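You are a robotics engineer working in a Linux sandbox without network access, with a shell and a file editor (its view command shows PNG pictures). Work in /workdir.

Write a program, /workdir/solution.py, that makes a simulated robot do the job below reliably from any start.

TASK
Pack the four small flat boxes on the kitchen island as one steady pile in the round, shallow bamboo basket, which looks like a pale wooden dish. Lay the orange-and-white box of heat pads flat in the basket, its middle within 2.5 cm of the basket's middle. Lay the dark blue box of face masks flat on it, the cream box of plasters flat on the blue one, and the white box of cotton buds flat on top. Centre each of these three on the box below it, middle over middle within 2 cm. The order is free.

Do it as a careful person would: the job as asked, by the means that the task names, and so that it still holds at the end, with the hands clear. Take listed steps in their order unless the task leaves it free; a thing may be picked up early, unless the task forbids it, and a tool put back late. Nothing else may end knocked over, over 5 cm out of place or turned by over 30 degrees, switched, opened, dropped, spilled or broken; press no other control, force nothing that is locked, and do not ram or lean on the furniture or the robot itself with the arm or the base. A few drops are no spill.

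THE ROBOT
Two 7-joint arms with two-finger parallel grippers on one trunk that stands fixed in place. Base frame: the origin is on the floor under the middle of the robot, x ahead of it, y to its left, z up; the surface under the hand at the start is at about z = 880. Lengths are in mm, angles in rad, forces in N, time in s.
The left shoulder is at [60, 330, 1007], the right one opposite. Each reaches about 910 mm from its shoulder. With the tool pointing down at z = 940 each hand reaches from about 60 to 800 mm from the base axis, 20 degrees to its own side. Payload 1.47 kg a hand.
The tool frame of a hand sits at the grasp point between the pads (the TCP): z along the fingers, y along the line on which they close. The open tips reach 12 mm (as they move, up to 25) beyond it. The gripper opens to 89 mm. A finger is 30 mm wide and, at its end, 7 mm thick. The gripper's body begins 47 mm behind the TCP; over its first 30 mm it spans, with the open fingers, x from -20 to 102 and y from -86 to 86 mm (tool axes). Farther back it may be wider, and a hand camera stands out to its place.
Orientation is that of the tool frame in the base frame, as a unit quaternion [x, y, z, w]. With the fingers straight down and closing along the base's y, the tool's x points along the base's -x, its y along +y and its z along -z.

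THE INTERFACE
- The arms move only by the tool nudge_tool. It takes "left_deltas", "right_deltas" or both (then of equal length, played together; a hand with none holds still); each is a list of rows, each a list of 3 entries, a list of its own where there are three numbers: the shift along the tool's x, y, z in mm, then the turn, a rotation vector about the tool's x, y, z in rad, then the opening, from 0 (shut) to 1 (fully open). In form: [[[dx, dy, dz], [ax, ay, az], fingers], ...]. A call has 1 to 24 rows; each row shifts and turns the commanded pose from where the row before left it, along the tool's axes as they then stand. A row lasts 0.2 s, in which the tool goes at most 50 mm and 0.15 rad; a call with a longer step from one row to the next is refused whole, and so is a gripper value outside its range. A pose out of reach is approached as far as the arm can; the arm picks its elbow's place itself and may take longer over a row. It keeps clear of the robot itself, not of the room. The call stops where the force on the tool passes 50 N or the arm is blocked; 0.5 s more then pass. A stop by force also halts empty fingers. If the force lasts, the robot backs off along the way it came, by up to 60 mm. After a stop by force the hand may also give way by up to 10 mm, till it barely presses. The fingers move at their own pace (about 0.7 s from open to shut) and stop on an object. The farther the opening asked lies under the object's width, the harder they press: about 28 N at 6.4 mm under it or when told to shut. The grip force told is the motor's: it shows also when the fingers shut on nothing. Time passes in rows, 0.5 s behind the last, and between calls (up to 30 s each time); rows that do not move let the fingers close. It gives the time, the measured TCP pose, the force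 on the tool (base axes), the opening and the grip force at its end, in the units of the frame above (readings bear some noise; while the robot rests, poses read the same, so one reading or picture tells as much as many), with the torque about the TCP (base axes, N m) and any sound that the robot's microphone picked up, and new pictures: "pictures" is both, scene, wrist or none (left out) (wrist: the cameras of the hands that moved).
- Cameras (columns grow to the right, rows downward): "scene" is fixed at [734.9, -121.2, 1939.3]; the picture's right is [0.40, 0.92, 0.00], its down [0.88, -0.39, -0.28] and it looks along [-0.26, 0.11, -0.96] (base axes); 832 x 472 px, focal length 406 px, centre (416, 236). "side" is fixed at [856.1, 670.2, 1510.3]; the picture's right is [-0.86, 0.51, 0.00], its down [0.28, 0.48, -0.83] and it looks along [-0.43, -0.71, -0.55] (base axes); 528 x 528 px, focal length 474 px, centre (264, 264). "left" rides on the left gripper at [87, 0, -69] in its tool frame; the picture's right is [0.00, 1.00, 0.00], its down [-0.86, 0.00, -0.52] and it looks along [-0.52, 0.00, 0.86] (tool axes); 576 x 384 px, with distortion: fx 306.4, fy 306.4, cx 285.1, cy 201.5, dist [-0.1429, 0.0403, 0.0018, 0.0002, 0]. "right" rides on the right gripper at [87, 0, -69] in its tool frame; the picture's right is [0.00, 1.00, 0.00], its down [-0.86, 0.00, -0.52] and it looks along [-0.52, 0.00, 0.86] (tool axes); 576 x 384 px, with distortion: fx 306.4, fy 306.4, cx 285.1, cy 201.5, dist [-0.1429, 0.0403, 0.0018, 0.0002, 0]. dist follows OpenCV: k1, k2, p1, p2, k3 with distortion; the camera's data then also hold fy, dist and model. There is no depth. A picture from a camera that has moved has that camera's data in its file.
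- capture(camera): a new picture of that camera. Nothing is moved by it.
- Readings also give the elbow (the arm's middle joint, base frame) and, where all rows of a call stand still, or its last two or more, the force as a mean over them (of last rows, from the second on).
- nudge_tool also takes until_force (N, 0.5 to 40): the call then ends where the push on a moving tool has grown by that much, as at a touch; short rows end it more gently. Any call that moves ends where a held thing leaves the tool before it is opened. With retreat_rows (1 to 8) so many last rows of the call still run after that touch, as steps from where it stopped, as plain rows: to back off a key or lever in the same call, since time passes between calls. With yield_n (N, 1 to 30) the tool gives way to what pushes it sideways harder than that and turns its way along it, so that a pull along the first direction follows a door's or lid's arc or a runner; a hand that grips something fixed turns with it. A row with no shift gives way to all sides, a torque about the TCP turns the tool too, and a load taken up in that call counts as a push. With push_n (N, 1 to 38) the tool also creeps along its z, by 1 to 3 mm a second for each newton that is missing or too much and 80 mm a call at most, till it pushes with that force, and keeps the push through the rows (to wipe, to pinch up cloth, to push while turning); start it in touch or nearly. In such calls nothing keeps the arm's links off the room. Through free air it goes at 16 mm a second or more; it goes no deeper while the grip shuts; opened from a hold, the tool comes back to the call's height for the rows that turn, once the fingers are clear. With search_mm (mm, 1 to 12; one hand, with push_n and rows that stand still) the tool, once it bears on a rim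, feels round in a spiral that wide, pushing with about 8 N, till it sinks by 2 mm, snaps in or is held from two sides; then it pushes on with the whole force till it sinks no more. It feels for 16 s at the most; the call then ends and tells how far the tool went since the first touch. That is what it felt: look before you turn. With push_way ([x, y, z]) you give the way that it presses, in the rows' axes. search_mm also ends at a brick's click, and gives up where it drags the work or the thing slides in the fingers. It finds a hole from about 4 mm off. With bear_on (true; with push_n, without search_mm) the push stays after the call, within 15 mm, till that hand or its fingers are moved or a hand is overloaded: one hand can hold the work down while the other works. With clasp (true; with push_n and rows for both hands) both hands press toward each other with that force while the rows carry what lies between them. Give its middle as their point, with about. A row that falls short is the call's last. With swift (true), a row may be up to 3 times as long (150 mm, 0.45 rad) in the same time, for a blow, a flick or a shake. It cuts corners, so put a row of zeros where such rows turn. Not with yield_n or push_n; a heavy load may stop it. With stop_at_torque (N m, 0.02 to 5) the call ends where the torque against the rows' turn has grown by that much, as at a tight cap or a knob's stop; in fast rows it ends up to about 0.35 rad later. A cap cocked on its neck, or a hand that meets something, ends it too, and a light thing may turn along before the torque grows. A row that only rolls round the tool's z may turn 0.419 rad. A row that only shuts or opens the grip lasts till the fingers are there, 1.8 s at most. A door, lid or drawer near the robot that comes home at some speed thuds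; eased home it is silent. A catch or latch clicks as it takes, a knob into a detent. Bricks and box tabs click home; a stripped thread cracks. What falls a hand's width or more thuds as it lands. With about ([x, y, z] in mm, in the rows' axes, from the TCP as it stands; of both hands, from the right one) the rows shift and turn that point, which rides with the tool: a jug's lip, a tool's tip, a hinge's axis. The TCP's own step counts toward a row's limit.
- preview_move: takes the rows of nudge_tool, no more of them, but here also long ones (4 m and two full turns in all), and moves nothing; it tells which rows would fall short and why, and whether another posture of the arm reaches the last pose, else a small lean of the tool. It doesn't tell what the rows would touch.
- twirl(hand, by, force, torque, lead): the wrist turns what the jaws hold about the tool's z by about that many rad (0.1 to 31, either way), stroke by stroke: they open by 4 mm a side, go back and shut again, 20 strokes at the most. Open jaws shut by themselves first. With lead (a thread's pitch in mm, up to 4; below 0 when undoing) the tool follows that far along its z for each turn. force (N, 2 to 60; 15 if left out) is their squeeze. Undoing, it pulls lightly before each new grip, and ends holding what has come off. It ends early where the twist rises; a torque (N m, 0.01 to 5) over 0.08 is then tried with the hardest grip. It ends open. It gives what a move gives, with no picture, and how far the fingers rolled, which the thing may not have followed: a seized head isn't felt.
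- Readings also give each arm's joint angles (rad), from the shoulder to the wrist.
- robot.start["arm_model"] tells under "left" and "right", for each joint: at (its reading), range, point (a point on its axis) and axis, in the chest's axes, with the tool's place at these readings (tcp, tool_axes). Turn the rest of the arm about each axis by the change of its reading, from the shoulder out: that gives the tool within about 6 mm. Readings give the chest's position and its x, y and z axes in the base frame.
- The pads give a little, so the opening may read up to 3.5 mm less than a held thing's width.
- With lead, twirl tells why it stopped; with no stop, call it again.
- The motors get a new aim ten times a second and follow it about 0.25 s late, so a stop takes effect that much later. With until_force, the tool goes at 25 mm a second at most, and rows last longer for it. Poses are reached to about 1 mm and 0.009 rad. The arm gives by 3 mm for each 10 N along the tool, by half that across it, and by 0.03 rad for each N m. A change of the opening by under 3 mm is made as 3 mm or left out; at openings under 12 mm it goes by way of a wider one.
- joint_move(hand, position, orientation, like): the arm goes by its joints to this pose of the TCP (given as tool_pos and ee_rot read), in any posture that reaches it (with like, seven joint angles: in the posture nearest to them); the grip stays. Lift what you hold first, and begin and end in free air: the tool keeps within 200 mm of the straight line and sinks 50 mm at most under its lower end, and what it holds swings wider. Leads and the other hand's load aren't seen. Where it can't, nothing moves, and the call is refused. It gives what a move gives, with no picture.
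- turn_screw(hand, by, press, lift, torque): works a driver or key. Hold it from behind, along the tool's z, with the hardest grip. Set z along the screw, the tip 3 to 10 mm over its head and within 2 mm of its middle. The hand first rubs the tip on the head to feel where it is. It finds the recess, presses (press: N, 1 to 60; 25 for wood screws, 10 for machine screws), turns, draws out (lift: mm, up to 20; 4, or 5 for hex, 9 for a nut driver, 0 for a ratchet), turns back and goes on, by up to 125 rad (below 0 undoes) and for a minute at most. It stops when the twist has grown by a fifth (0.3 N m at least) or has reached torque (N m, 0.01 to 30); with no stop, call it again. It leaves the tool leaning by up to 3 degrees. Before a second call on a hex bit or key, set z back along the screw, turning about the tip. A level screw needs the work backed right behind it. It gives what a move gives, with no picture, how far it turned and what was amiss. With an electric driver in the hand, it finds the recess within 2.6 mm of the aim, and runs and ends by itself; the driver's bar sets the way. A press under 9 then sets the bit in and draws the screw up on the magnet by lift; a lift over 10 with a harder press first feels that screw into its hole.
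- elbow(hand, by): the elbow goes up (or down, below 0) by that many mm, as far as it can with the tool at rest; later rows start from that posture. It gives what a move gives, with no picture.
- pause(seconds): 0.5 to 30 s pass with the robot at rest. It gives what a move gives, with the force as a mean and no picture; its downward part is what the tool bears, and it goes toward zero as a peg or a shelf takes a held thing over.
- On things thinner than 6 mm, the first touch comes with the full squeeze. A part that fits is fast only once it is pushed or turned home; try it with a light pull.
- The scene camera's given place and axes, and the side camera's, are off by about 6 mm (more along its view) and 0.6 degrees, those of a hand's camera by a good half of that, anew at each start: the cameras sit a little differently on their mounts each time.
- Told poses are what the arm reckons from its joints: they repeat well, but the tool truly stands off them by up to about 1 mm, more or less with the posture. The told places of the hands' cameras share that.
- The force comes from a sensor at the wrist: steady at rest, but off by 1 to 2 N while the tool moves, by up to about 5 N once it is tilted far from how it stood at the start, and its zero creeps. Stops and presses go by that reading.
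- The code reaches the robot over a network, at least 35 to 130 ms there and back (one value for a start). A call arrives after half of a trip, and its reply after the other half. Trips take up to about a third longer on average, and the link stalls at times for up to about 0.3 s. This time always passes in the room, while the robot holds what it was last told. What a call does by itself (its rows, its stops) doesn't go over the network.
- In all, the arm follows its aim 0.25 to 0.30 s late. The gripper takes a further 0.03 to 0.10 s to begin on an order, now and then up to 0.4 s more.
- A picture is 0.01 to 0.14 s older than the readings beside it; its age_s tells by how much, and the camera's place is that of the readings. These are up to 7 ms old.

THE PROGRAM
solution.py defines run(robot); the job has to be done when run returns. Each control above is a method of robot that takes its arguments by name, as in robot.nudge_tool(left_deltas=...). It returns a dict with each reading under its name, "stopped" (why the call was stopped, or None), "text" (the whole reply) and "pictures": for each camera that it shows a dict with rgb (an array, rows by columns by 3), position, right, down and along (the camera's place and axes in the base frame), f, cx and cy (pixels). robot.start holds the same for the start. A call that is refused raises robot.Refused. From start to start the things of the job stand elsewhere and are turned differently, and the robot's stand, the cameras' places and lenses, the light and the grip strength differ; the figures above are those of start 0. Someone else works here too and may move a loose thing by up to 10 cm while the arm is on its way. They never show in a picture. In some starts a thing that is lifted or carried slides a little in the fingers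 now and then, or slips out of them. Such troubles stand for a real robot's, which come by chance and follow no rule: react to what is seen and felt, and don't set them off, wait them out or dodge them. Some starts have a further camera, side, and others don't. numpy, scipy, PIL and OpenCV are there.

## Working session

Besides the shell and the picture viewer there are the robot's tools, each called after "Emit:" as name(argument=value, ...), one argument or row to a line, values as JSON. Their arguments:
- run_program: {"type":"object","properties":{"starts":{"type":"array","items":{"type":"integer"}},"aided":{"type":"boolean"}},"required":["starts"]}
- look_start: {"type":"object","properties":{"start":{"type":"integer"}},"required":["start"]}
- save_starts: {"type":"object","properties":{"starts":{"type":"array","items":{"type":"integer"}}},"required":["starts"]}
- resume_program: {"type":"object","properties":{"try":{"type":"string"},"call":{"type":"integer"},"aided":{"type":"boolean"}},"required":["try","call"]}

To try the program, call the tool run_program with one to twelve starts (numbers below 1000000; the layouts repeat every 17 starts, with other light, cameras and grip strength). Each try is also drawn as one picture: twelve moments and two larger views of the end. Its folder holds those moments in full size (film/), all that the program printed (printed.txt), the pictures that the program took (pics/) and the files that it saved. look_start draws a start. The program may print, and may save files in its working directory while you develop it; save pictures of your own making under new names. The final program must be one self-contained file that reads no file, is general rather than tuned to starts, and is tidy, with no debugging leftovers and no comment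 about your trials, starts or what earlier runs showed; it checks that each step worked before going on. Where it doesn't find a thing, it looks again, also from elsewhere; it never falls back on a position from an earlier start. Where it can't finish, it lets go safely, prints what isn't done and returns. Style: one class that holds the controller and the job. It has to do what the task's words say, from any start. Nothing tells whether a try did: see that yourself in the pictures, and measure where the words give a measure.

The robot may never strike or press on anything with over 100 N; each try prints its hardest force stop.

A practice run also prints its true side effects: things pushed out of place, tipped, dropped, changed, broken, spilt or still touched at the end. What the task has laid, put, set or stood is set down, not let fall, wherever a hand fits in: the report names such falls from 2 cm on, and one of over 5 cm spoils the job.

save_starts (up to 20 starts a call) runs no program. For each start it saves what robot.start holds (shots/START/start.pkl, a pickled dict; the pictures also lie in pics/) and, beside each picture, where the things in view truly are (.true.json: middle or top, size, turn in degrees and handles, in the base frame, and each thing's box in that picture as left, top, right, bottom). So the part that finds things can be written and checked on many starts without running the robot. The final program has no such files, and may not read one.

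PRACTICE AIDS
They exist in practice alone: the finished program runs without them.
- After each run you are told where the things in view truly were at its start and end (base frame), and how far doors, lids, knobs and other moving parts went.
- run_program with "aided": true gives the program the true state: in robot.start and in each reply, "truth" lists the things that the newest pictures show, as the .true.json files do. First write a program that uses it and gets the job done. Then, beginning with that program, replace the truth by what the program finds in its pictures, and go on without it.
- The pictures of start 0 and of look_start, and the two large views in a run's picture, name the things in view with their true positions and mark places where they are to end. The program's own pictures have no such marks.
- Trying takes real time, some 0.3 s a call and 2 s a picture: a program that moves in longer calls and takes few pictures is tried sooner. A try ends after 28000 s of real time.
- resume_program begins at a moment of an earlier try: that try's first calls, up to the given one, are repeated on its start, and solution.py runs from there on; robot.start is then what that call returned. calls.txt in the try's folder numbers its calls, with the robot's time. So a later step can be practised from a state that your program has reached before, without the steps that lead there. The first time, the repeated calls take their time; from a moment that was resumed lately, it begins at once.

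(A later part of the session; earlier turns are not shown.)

Emit:
run_program(
  starts=[114,115,116,117,118,2045,3210,4777,5003,61234,700001,888888],
)

```text
start 114: the program ran to its end; ended at 137 s after 89 calls; force stops 0; side effects: none; picture: runs/032_start114/film.png
truly, at the start (base frame, mm): heat pads box middle [289.0, 49.0, 894.0], turned 135.0 degrees; fruit basket top [516.0, -24.0, 885.0], turned 48.0 degrees; face masks box middle [390.0, 158.0, 894.0], turned 135.0 degrees; plasters box middle [841.0, -204.0, 894.0], turned 135.0 degrees; cotton buds box middle [664.0, -165.0, 894.0], turned 135.0 degrees; bamboo basket middle [516.0, -24.0, 904.0], turned 48.0 degrees; mandarin peel middle [530.0, 290.0, 884.0], turned 135.0 degrees; carrot top middle [583.0, 237.0, 894.0], turned 175.0 degrees; cabbage core middle [635.0, 185.0, 896.0], turned -145.0 degrees; utensil top drawer middle [446.0, 35.0, 748.0], slid to 0.0 (shut 0.0, open 276.0); wooden pestle middle [707.0, 184.0, 891.0], turned 143.0 degrees; radish grating dish middle [742.0, 57.0, 892.0], turned 135.0 degrees; ridged mortar middle [714.0, 332.0, 911.0], turned 135.0 degrees
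truly, at the end (base frame, mm): heat pads box middle [519.0, -24.0, 899.0], turned 135.0 degrees; fruit basket top [516.0, -24.0, 885.0], turned 48.0 degrees; face masks box middle [521.0, -23.0, 927.0], turned 135.0 degrees; plasters box middle [521.0, -21.0, 955.0], turned 134.0 degrees; cotton buds box middle [522.0, -19.0, 983.0], turned 134.0 degrees; mandarin peel middle [530.0, 290.0, 884.0], turned 135.0 degrees; carrot top middle [583.0, 237.0, 894.0], turned 175.0 degrees; sesame pot middle [672.0, 481.0, 908.0], turned 135.0 degrees
truly, parts that move: utensil top drawer slides from 0 (shut) to 276 (open) mm: 0 at the start, 0 to 0 on the way, 0 at the end; vacuum keeper lid turns from 0 (shut) to 100 (open) degrees: -0 at the start, -0 to -0 on the way, -0 at the end; vacuum pump slides from 0 (shut) to 34 (open) mm: -0 at the start, -0 to -0 on the way, -0 at the end
Done: the four boxes are piled in the basket.

start 115: the program ran to its end; ended at 131 s after 83 calls; force stops 0; side effects: none; picture: runs/032_start115/film.png
truly, at the start (base frame, mm): heat pads box middle [310.0, 24.0, 894.0], turned 135.0 degrees; fruit basket top [552.0, -25.0, 885.0], turned -46.0 degrees; face masks box middle [418.0, 87.0, 894.0], turned 135.0 degrees; plasters box middle [754.0, -286.0, 894.0], turned 135.0 degrees; cotton buds box middle [668.0, -214.0, 894.0], turned 135.0 degrees; bamboo basket middle [552.0, -25.0, 904.0], turned -46.0 degrees; mandarin peel middle [565.0, 255.0, 884.0], turned 135.0 degrees; carrot top middle [619.0, 202.0, 894.0], turned 175.0 degrees; cabbage core middle [671.0, 149.0, 896.0], turned -145.0 degrees; utensil top drawer middle [481.0, 0.0, 748.0], slid to 0.0 (shut 0.0, open 276.0)
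truly, at the end (base frame, mm): heat pads box middle [554.0, -23.0, 899.0], turned 135.0 degrees; fruit basket top [552.0, -25.0, 885.0], turned -46.0 degrees; face masks box middle [555.0, -23.0, 927.0], turned 135.0 degrees; plasters box middle [554.0, -20.0, 955.0], turned 136.0 degrees; cotton buds box middle [556.0, -19.0, 983.0], turned 136.0 degrees; mandarin peel middle [565.0, 255.0, 884.0], turned 135.0 degrees
truly, parts that move: utensil top drawer slides from 0 (shut) to 276 (open) mm: 0 at the start, 0 to 0 on the way, 0 at the end; utensil second drawer slides from 0 (shut) to 276 (open) mm: 0 at the start, 0 to 0 on the way, 0 at the end; seasoning top drawer slides from 0 (shut) to 276 (open) mm: 0 at the start, 0 to 0 on the way, 0 at the end; vacuum keeper lid turns from 0 (shut) to 100 (open) degrees: -0 at the start, -0 to -0 on the way, -0 at the end; seasoning middle drawer slides from 0 (shut) to 276 (open) mm: 0 at the start, 0 to 0 on the way, 0 at the end
Done: the four boxes are piled in the basket.

start 116: the program ran to its end; ended at 138 s after 83 calls; force stops 0; side effects: none; picture: runs/032_start116/film.png
truly, at the start (base frame, mm): heat pads box middle [264.0, 82.0, 894.0], turned 135.0 degrees; fruit basket top [505.0, -25.0, 885.0], turned -47.0 degrees; face masks box middle [363.0, 151.0, 894.0], turned 135.0 degrees; plasters box middle [810.0, -197.0, 894.0], turned 135.0 degrees; cotton buds box middle [639.0, -305.0, 894.0], turned 135.0 degrees; bamboo basket middle [505.0, -25.0, 904.0], turned -47.0 degrees; mandarin peel middle [530.0, 290.0, 884.0], turned 135.0 degrees; carrot top middle [583.0, 237.0, 894.0], turned 175.0 degrees; cabbage core middle [635.0, 185.0, 896.0], turned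 -145.0 degrees
truly, at the end (base frame, mm): heat pads box middle [504.0, -22.0, 899.0], turned 135.0 degrees; fruit basket top [505.0, -25.0, 885.0], turned -47.0 degrees; face masks box middle [505.0, -21.0, 927.0], turned 135.0 degrees; plasters box middle [507.0, -20.0, 955.0], turned 135.0 degrees; cotton buds box middle [509.0, -19.0, 983.0], turned 135.0 degrees; mandarin peel middle [530.0, 290.0, 884.0], turned 135.0 degrees; carrot top middle [583.0, 237.0, 894.0], turned 175.0 degrees
truly, parts that move: utensil top drawer slides from 0 (shut) to 276 (open) mm: 0 at the start, 0 to 0 on the way, 0 at the end; utensil second drawer slides from 0 (shut) to 276 (open) mm: 0 at the start, 0 to 0 on the way, 0 at the end; seasoning top drawer slides from 0 (shut) to 276 (open) mm: 0 at the start, 0 to 0 on the way, 0 at the end; vacuum pump slides from 0 (shut) to 34 (open) mm: -0 at the start, -0 to -0 on the way, -0 at the end; vacuum keeper lid turns from 0 (shut) to 100 (open) degrees: -0 at the start, -0 to -0 on the way, -0 at the end; release valve button slides from 0 (shut) to 3 (open) mm: -0 at the start, -0 to -0 on the way, -0 at the end
Done: the four boxes are piled in the basket.

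start 117: the program ran to its end; ended at 138 s after 83 calls; force stops 0; side effects: none; picture: runs/032_start117/film.png
truly, at the start (base frame, mm): heat pads box middle [370.0, 175.0, 894.0], turned 135.0 degrees; fruit basket top [587.0, 64.0, 885.0], turned 135.0 degrees; face masks box middle [464.0, 348.0, 894.0], turned 135.0 degrees; plasters box middle [861.0, -153.0, 894.0], turned 135.0 degrees; cotton buds box middle [748.0, -225.0, 894.0], turned 135.0 degrees; bamboo basket middle [587.0, 64.0, 904.0], turned 135.0 degrees; mandarin peel middle [565.0, 325.0, 884.0], turned 135.0 degrees; carrot top middle [619.0, 272.0, 894.0], turned 175.0 degrees; utensil top drawer middle [481.0, 71.0, 748.0], slid to 0.0 (shut 0.0, open 276.0); cabbage core middle [671.0, 220.0, 896.0], turned -145.0 degrees
truly, at the end (base frame, mm): heat pads box middle [589.0, 64.0, 899.0], turned 135.0 degrees; fruit basket top [587.0, 64.0, 885.0], turned 135.0 degrees; face masks box middle [591.0, 66.0, 927.0], turned 135.0 degrees; plasters box middle [591.0, 68.0, 955.0], turned 135.0 degrees; cotton buds box middle [594.0, 70.0, 983.0], turned 134.0 degrees; mandarin peel middle [565.0, 325.0, 884.0], turned 135.0 degrees; carrot top middle [619.0, 272.0, 894.0], turned 175.0 degrees
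truly, parts that move: utensil top drawer slides from 0 (shut) to 276 (open) mm: 0 at the start, 0 to 0 on the way, 0 at the end; grounds drawer slides from 0 (shut) to 65 (open) mm: 0 at the start, 0 to 0 on the way, 0 at the end; vacuum keeper lid turns from 0 (shut) to 100 (open) degrees: -0 at the start, -0 to -0 on the way, -0 at the end; release valve button slides from 0 (shut) to 3 (open) mm: -0 at the start, -0 to -0 on the way, -0 at the end
Done: the four boxes are piled in the basket.

start 118: the program ran to its end; ended at 143 s after 89 calls; force stops 0; side effects: none; picture: runs/032_start118/film.png
truly, at the start (base frame, mm): heat pads box middle [258.0, 81.0, 894.0], turned 135.0 degrees; fruit basket top [452.0, -15.0, 885.0], turned 50.0 degrees; face masks box middle [354.0, 305.0, 894.0], turned 135.0 degrees; plasters box middle [631.0, -80.0, 894.0], turned 135.0 degrees; cotton buds box middle [676.0, -199.0, 894.0], turned 135.0 degrees; bamboo basket middle [452.0, -15.0, 904.0], turned 50.0 degrees; mandarin peel middle [495.0, 325.0, 884.0], turned 135.0 degrees; carrot top middle [548.0, 272.0, 894.0], turned 175.0 degrees; cabbage core middle [600.0, 220.0, 896.0], turned -145.0 degrees
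truly, at the end (base frame, mm): heat pads box middle [450.0, -14.0, 899.0], turned 135.0 degrees; fruit basket top [452.0, -15.0, 885.0], turned 50.0 degrees; face masks box middle [451.0, -14.0, 927.0], turned 135.0 degrees; plasters box middle [453.0, -12.0, 955.0], turned 134.0 degrees; cotton buds box middle [454.0, -10.0, 983.0], turned 135.0 degrees; mandarin peel middle [495.0, 325.0, 884.0], turned 135.0 degrees; carrot top middle [548.0, 272.0, 894.0], turned 175.0 degrees; sesame pot middle [636.0, 516.0, 908.0], turned 135.0 degrees
truly, parts that move: utensil top drawer slides from 0 (shut) to 276 (open) mm: 0 at the start, 0 to 0 on the way, 0 at the end; utensil second drawer slides from 0 (shut) to 276 (open) mm: 0 at the start, 0 to 0 on the way, 0 at the end; seasoning top drawer slides from 0 (shut) to 276 (open) mm: 0 at the start, 0 to 0 on the way, 0 at the end
Done: the four boxes are piled in the basket.

start 2045: the program ran to its end; ended at 133 s after 84 calls; force stops 0; side effects: none; picture: runs/032_start2045/film.png
truly, at the start (base frame, mm): heat pads box middle [275.0, 138.0, 894.0], turned 135.0 degrees; fruit basket top [546.0, 41.0, 885.0], turned 40.0 degrees; face masks box middle [349.0, 81.0, 894.0], turned 135.0 degrees; plasters box middle [770.0, -90.0, 894.0], turned 135.0 degrees; cotton buds box middle [693.0, -185.0, 894.0], turned 135.0 degrees; bamboo basket middle [546.0, 41.0, 904.0], turned 40.0 degrees; mandarin peel middle [565.0, 325.0, 884.0], turned 135.0 degrees; carrot top middle [619.0, 272.0, 894.0], turned 175.0 degrees; cabbage core middle [671.0, 220.0, 896.0], turned -145.0 degrees; utensil top drawer middle [481.0, 71.0, 748.0], slid to 0.0 (shut 0.0, open 276.0)
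truly, at the end (base frame, mm): heat pads box middle [547.0, 43.0, 899.0], turned 135.0 degrees; fruit basket top [546.0, 41.0, 885.0], turned 41.0 degrees; face masks box middle [548.0, 42.0, 927.0], turned 135.0 degrees; plasters box middle [549.0, 43.0, 955.0], turned 134.0 degrees; cotton buds box middle [551.0, 44.0, 983.0], turned 134.0 degrees; mandarin peel middle [565.0, 325.0, 884.0], turned 135.0 degrees; carrot top middle [619.0, 272.0, 894.0], turned 175.0 degrees
truly, parts that move: utensil top drawer slides from 0 (shut) to 276 (open) mm: 0 at the start, 0 to 0 on the way, 0 at the end; utensil second drawer slides from 0 (shut) to 276 (open) mm: 0 at the start, 0 to 0 on the way, 0 at the end; seasoning top drawer slides from 0 (shut) to 276 (open) mm: 0 at the start, 0 to 0 on the way, 0 at the end; vacuum keeper lid turns from 0 (shut) to 100 (open) degrees: -0 at the start, -0 to -0 on the way, -0 at the end
Done: the four boxes are piled in the basket.

start 3210: the program ran to its end; ended at 138 s after 83 calls; force stops 0; side effects: none; picture: runs/032_start3210/film.png
truly, at the start (base frame, mm): heat pads box middle [264.0, 82.0, 894.0], turned 135.0 degrees; fruit basket top [505.0, -25.0, 885.0], turned -47.0 degrees; face masks box middle [363.0, 151.0, 894.0], turned 135.0 degrees; plasters box middle [810.0, -197.0, 894.0], turned 135.0 degrees; cotton buds box middle [639.0, -305.0, 894.0], turned 135.0 degrees; bamboo basket middle [505.0, -25.0, 904.0], turned -47.0 degrees; carrot top middle [583.0, 237.0, 894.0], turned 175.0 degrees; mandarin peel middle [530.0, 290.0, 884.0], turned 135.0 degrees; cabbage core middle [635.0, 185.0, 896.0], turned -145.0 degrees; utensil top drawer middle [446.0,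 35.0, 748.0], slid to 0.0 (shut 0.0, open 276.0)
truly, at the end (base frame, mm): heat pads box middle [506.0, -24.0, 899.0], turned 135.0 degrees; fruit basket top [505.0, -25.0, 885.0], turned -47.0 degrees; face masks box middle [508.0, -23.0, 927.0], turned 136.0 degrees; plasters box middle [510.0, -22.0, 955.0], turned 135.0 degrees; cotton buds box middle [512.0, -21.0, 983.0], turned 136.0 degrees; mandarin peel middle [530.0, 290.0, 884.0], turned 135.0 degrees; carrot top middle [583.0, 237.0, 894.0], turned 175.0 degrees; sesame pot middle [672.0, 481.0, 908.0], turned 135.0 degrees
truly, parts that move: utensil top drawer slides from 0 (shut) to 276 (open) mm: 0 at the start, 0 to 0 on the way, 0 at the end; utensil second drawer slides from 0 (shut) to 276 (open) mm: 0 at the start, 0 to 0 on the way, 0 at the end; seasoning top drawer slides from 0 (shut) to 276 (open) mm: 0 at the start, 0 to 0 on the way, 0 at the end; vacuum pump slides from 0 (shut) to 34 (open) mm: -0 at the start, -0 to -0 on the way, -0 at the end; vacuum keeper lid turns from 0 (shut) to 100 (open) degrees: -0 at the start, -0 to -0 on the way, -0 at the end; release valve button slides from 0 (shut) to 3 (open) mm: -0 at the start, -0 to -0 on the way, -0 at the end
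Done: the four boxes are piled in the basket.

start 4777: the program ran to its end; ended at 138 s after 88 calls; force stops 0; side effects: none; picture: runs/032_start4777/film.png
truly, at the start (base frame, mm): heat pads box middle [426.0, 231.0, 894.0], turned 135.0 degrees; fruit basket top [587.0, -7.0, 885.0], turned 135.0 degrees; face masks box middle [315.0, 124.0, 894.0], turned 135.0 degrees; plasters box middle [745.0, -121.0, 894.0], turned 135.0 degrees; cotton buds box middle [754.0, -346.0, 894.0], turned 135.0 degrees; mandarin peel middle [565.0, 255.0, 884.0], turned 135.0 degrees; carrot top middle [619.0, 202.0, 894.0], turned 175.0 degrees; bamboo basket middle [587.0, -7.0, 904.0], turned 135.0 degrees; cabbage core middle [671.0, 149.0, 896.0], turned -145.0 degrees; utensil top drawer middle [481.0, 0.0, 748.0], slid to 0.0 (shut 0.0, open 276.0); wooden pestle middle [742.0, 148.0, 891.0], turned 143.0 degrees
truly, at the end (base frame, mm): heat pads box middle [590.0, -6.0, 899.0], turned 136.0 degrees; fruit basket top [587.0, -7.0, 885.0], turned 135.0 degrees; face masks box middle [591.0, -5.0, 927.0], turned 135.0 degrees; plasters box middle [592.0, -2.0, 955.0], turned 135.0 degrees; cotton buds box middle [592.0, -1.0, 983.0], turned 135.0 degrees; mandarin peel middle [565.0, 255.0, 884.0], turned 135.0 degrees
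truly, parts that move: utensil top drawer slides from 0 (shut) to 276 (open) mm: 0 at the start, 0 to 0 on the way, 0 at the end; utensil second drawer slides from 0 (shut) to 276 (open) mm: 0 at the start, 0 to 0 on the way, 0 at the end; seasoning top drawer slides from 0 (shut) to 276 (open) mm: 0 at the start, 0 to 0 on the way, 0 at the end; release valve button slides from 0 (shut) to 3 (open) mm: -0 at the start, -0 to -0 on the way, -0 at the end; vacuum keeper lid turns from 0 (shut) to 100 (open) degrees: -0 at the start, -0 to -0 on the way, -0 at the end; vacuum pump slides from 0 (shut) to 34 (open) mm: -0 at the start, -0 to -0 on the way, -0 at the end
Done: the four boxes are piled in the basket.

start 5003: the program ran to its end; ended at 133 s after 84 calls; force stops 0; side effects: none; picture: runs/032_start5003/film.png
truly, at the start (base frame, mm): heat pads box middle [275.0, 138.0, 894.0], turned 135.0 degrees; fruit basket top [546.0, 41.0, 885.0], turned 40.0 degrees; face masks box middle [349.0, 81.0, 894.0], turned 135.0 degrees; plasters box middle [770.0, -90.0, 894.0], turned 135.0 degrees; cotton buds box middle [693.0, -185.0, 894.0], turned 135.0 degrees; bamboo basket middle [546.0, 41.0, 904.0], turned 40.0 degrees; mandarin peel middle [565.0, 325.0, 884.0], turned 135.0 degrees; carrot top middle [619.0, 272.0, 894.0], turned 175.0 degrees; cabbage core middle [671.0, 220.0, 896.0], turned -145.0 degrees; utensil top drawer middle [481.0, 71.0, 748.0], slid to 0.0 (shut 0.0, open 276.0)
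truly, at the end (base frame, mm): heat pads box middle [549.0, 43.0, 899.0], turned 135.0 degrees; fruit basket top [546.0, 41.0, 885.0], turned 40.0 degrees; face masks box middle [552.0, 45.0, 927.0], turned 135.0 degrees; plasters box middle [553.0, 47.0, 955.0], turned 134.0 degrees; cotton buds box middle [555.0, 48.0, 983.0], turned 134.0 degrees; mandarin peel middle [565.0, 325.0, 884.0], turned 135.0 degrees; carrot top middle [619.0, 272.0, 894.0], turned 175.0 degrees
truly, parts that move: utensil top drawer slides from 0 (shut) to 276 (open) mm: 0 at the start, 0 to 0 on the way, 0 at the end; utensil second drawer slides from 0 (shut) to 276 (open) mm: 0 at the start, 0 to 0 on the way, 0 at the end; seasoning top drawer slides from 0 (shut) to 276 (open) mm: 0 at the start, 0 to 0 on the way, 0 at the end
Done: the four boxes are piled in the basket.

start 61234: the program ran to its end; ended at 142 s after 90 calls; force stops 0; side effects: none; picture: runs/032_start61234/film.png
truly, at the start (base frame, mm): heat pads box middle [426.0, 231.0, 894.0], turned 135.0 degrees; fruit basket top [587.0, -7.0, 885.0], turned 135.0 degrees; face masks box middle [315.0, 124.0, 894.0], turned 135.0 degrees; plasters box middle [745.0, -121.0, 894.0], turned 135.0 degrees; cotton buds box middle [754.0, -346.0, 894.0], turned 135.0 degrees; bamboo basket middle [587.0, -7.0, 904.0], turned 135.0 degrees; mandarin peel middle [565.0, 255.0, 884.0], turned 135.0 degrees; carrot top middle [619.0, 202.0, 894.0], turned 175.0 degrees; utensil top drawer middle [481.0, 0.0, 748.0], slid to 0.0 (shut 0.0, open 276.0); cabbage core middle [671.0, 149.0, 896.0], turned -145.0 degrees
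truly, at the end (base frame, mm): heat pads box middle [588.0, -3.0, 899.0], turned 136.0 degrees; fruit basket top [587.0, -7.0, 885.0], turned 135.0 degrees; face masks box middle [589.0, -1.0, 927.0], turned 136.0 degrees; plasters box middle [589.0, -1.0, 955.0], turned 136.0 degrees; cotton buds box middle [592.0, 1.0, 983.0], turned 136.0 degrees; mandarin peel middle [565.0, 255.0, 884.0], turned 135.0 degrees
truly, parts that move: utensil top drawer slides from 0 (shut) to 276 (open) mm: 0 at the start, 0 to 0 on the way, 0 at the end; utensil second drawer slides from 0 (shut) to 276 (open) mm: 0 at the start, 0 to 0 on the way, 0 at the end; seasoning top drawer slides from 0 (shut) to 276 (open) mm: 0 at the start, 0 to 0 on the way, 0 at the end; vacuum keeper lid turns from 0 (shut) to 100 (open) degrees: -0 at the start, -0 to -0 on the way, -0 at the end
Done: the four boxes are piled in the basket.

start 700001: the program ran to its end; ended at 138 s after 85 calls; force stops 0; side effects: none; picture: runs/032_start700001/film.png
truly, at the start (base frame, mm): heat pads box middle [409.0, 132.0, 894.0], turned 135.0 degrees; fruit basket top [557.0, -47.0, 885.0], turned -149.0 degrees; face masks box middle [457.0, 259.0, 894.0], turned 135.0 degrees; plasters box middle [686.0, -249.0, 894.0], turned 135.0 degrees; cotton buds box middle [785.0, -280.0, 894.0], turned 135.0 degrees; mandarin peel middle [565.0, 255.0, 884.0], turned 135.0 degrees; bamboo basket middle [557.0, -47.0, 904.0], turned -149.0 degrees; carrot top middle [619.0, 202.0, 894.0], turned 175.0 degrees; cabbage core middle [671.0, 149.0, 896.0], turned -145.0 degrees; utensil top drawer middle [481.0, 0.0, 748.0], slid to 0.0 (shut 0.0, open 276.0)
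truly, at the end (base frame, mm): heat pads box middle [558.0, -46.0, 899.0], turned 135.0 degrees; fruit basket top [557.0, -47.0, 885.0], turned -149.0 degrees; face masks box middle [559.0, -44.0, 927.0], turned 135.0 degrees; plasters box middle [561.0, -42.0, 955.0], turned 135.0 degrees; cotton buds box middle [561.0, -40.0, 983.0], turned 135.0 degrees; mandarin peel middle [565.0, 255.0, 884.0], turned 135.0 degrees
truly, parts that move: utensil top drawer slides from 0 (shut) to 276 (open) mm: 0 at the start, 0 to 0 on the way, 0 at the end; seasoning top drawer slides from 0 (shut) to 276 (open) mm: 0 at the start, 0 to 0 on the way, 0 at the end
Done: the four boxes are piled in the basket.

start 888888: the program ran to its end; ended at 174 s after 101 calls; force stops 0; side effects: none; picture: runs/032_start888888/film.png
truly, at the start (base frame, mm): heat pads box middle [409.0, 132.0, 894.0], turned 135.0 degrees; fruit basket top [557.0, -47.0, 885.0], turned -149.0 degrees; face masks box middle [457.0, 259.0, 894.0], turned 135.0 degrees; plasters box middle [686.0, -249.0, 894.0], turned 135.0 degrees; cotton buds box middle [785.0, -280.0, 894.0], turned 135.0 degrees; bamboo basket middle [557.0, -47.0, 904.0], turned -149.0 degrees; mandarin peel middle [565.0, 255.0, 884.0], turned 135.0 degrees; carrot top middle [619.0, 202.0, 894.0], turned 175.0 degrees; cabbage core middle [671.0, 149.0, 896.0], turned -145.0 degrees
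truly, at the end (base frame, mm): heat pads box middle [560.0, -43.0, 899.0], turned 134.0 degrees; fruit basket top [557.0, -47.0, 885.0], turned -149.0 degrees; face masks box middle [562.0, -41.0, 927.0], turned 134.0 degrees; plasters box middle [565.0, -39.0, 955.0], turned 134.0 degrees; cotton buds box middle [566.0, -37.0, 983.0], turned 134.0 degrees; mandarin peel middle [565.0, 255.0, 884.0], turned 135.0 degrees
truly, parts that move: utensil top drawer slides from 0 (shut) to 276 (open) mm: 0 at the start, 0 to 0 on the way, 0 at the end; seasoning top drawer slides from 0 (shut) to 276 (open) mm: 0 at the start, 0 to 0 on the way, 0 at the end
Setback: the face masks slipped out of the fingers.
Done: the four boxes are piled in the basket.
```

View /workdir/runs/031_start112/film.png

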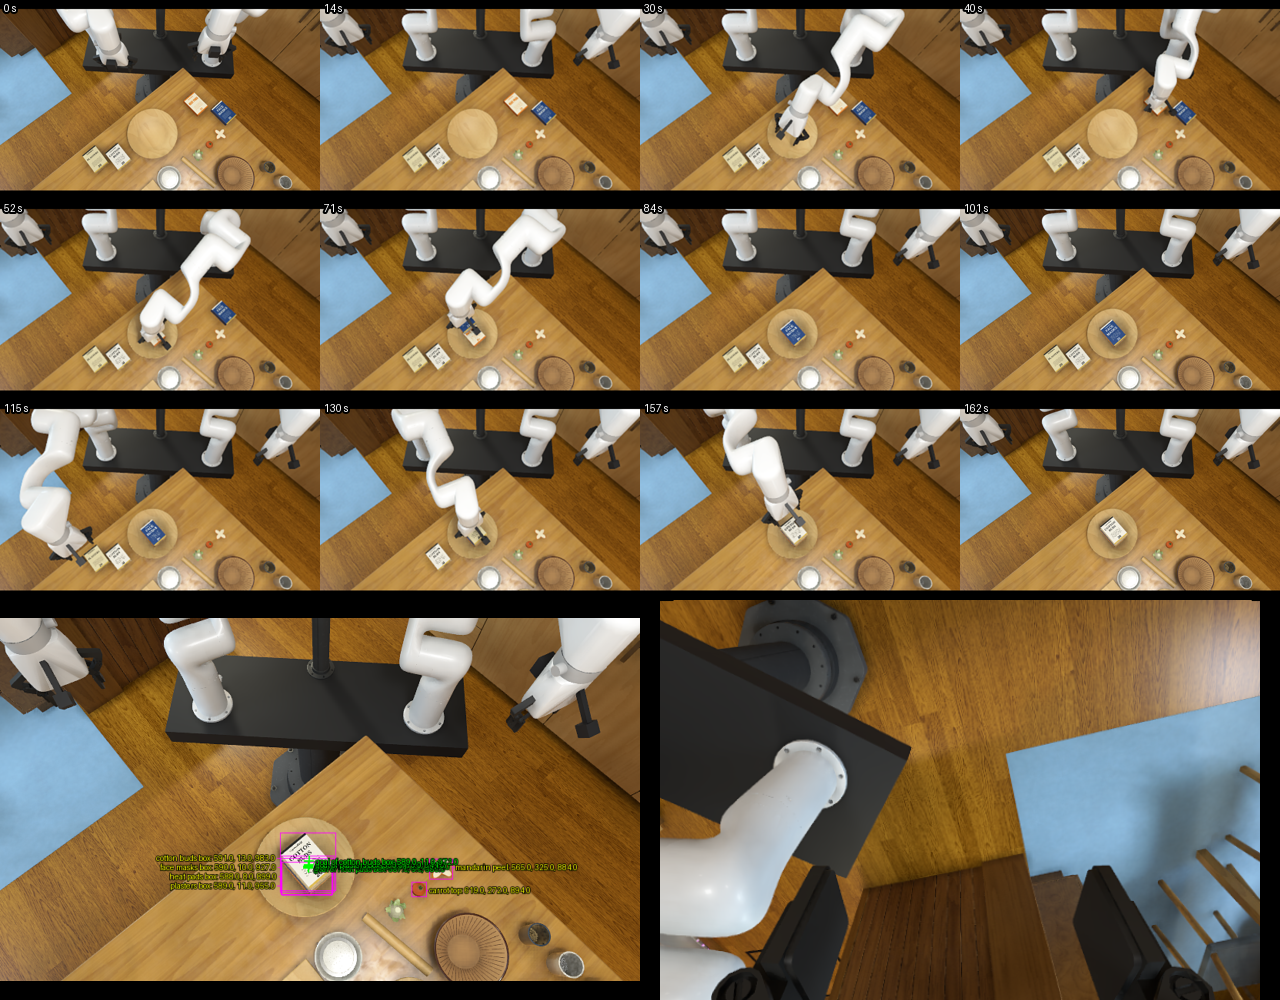

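View /workdir/runs/032_start888888/film.png

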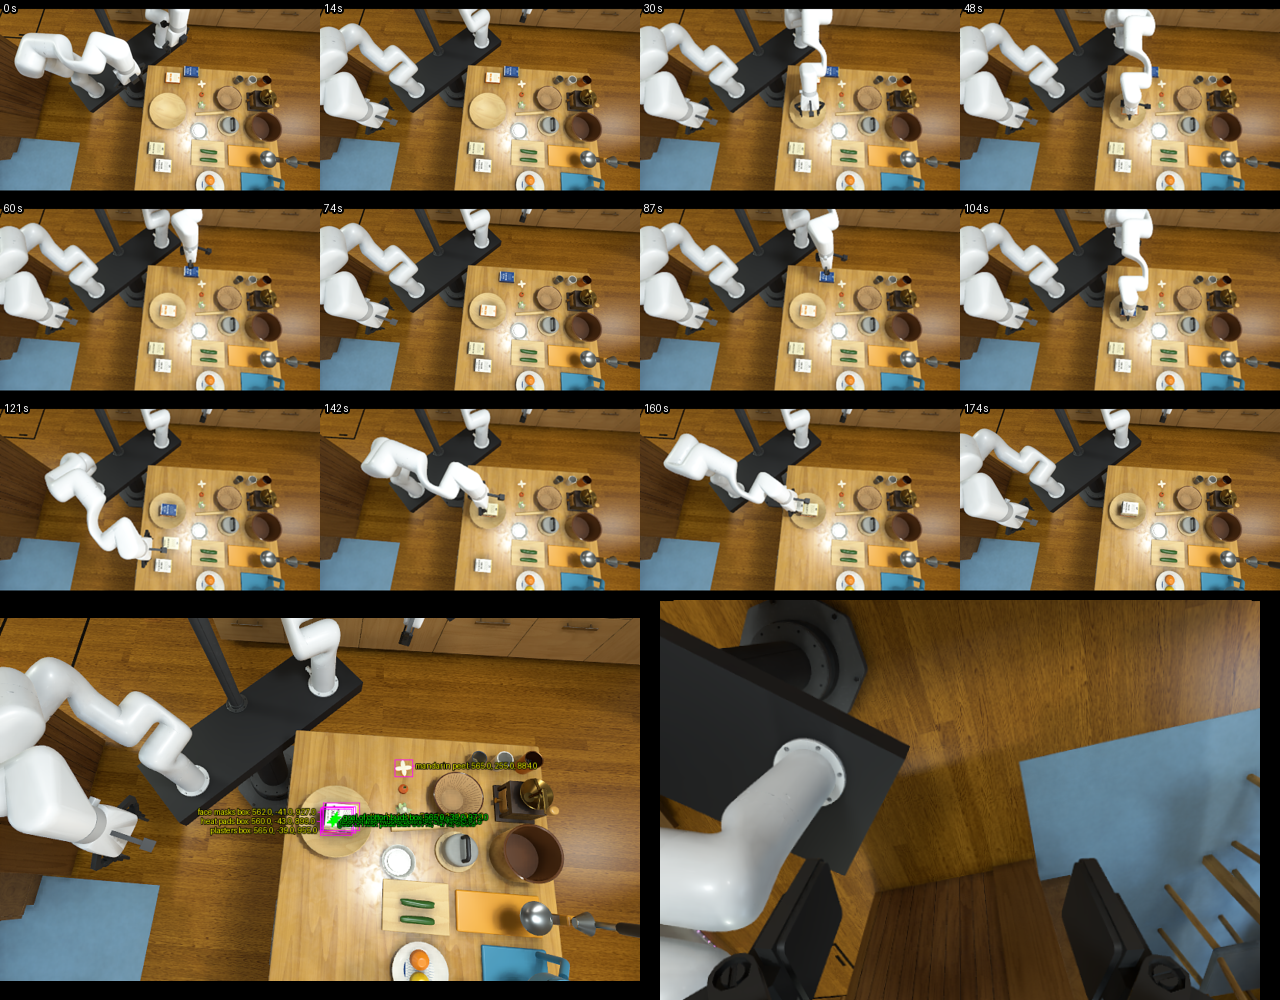

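```bash
cd /workdir && md5sum solution.py final_candidate.py runs/032_start888888/solution.py runs/031_start102/solution.py && cat runs/03[12]_start*/printed.txt | sort | uniq -c
```

```text
95c549e77316a56be16c72daec01f426  solution.py
95c549e77316a56be16c72daec01f426  final_candidate.py
95c549e77316a56be16c72daec01f426  runs/032_start888888/solution.py
95c549e77316a56be16c72daec01f426  runs/031_start102/solution.py
     24 Done: the four boxes are piled in the basket.
      1 Setback: the face masks slipped out of the fingers.
      1 Setback: the plasters slipped out of the fingers.
```

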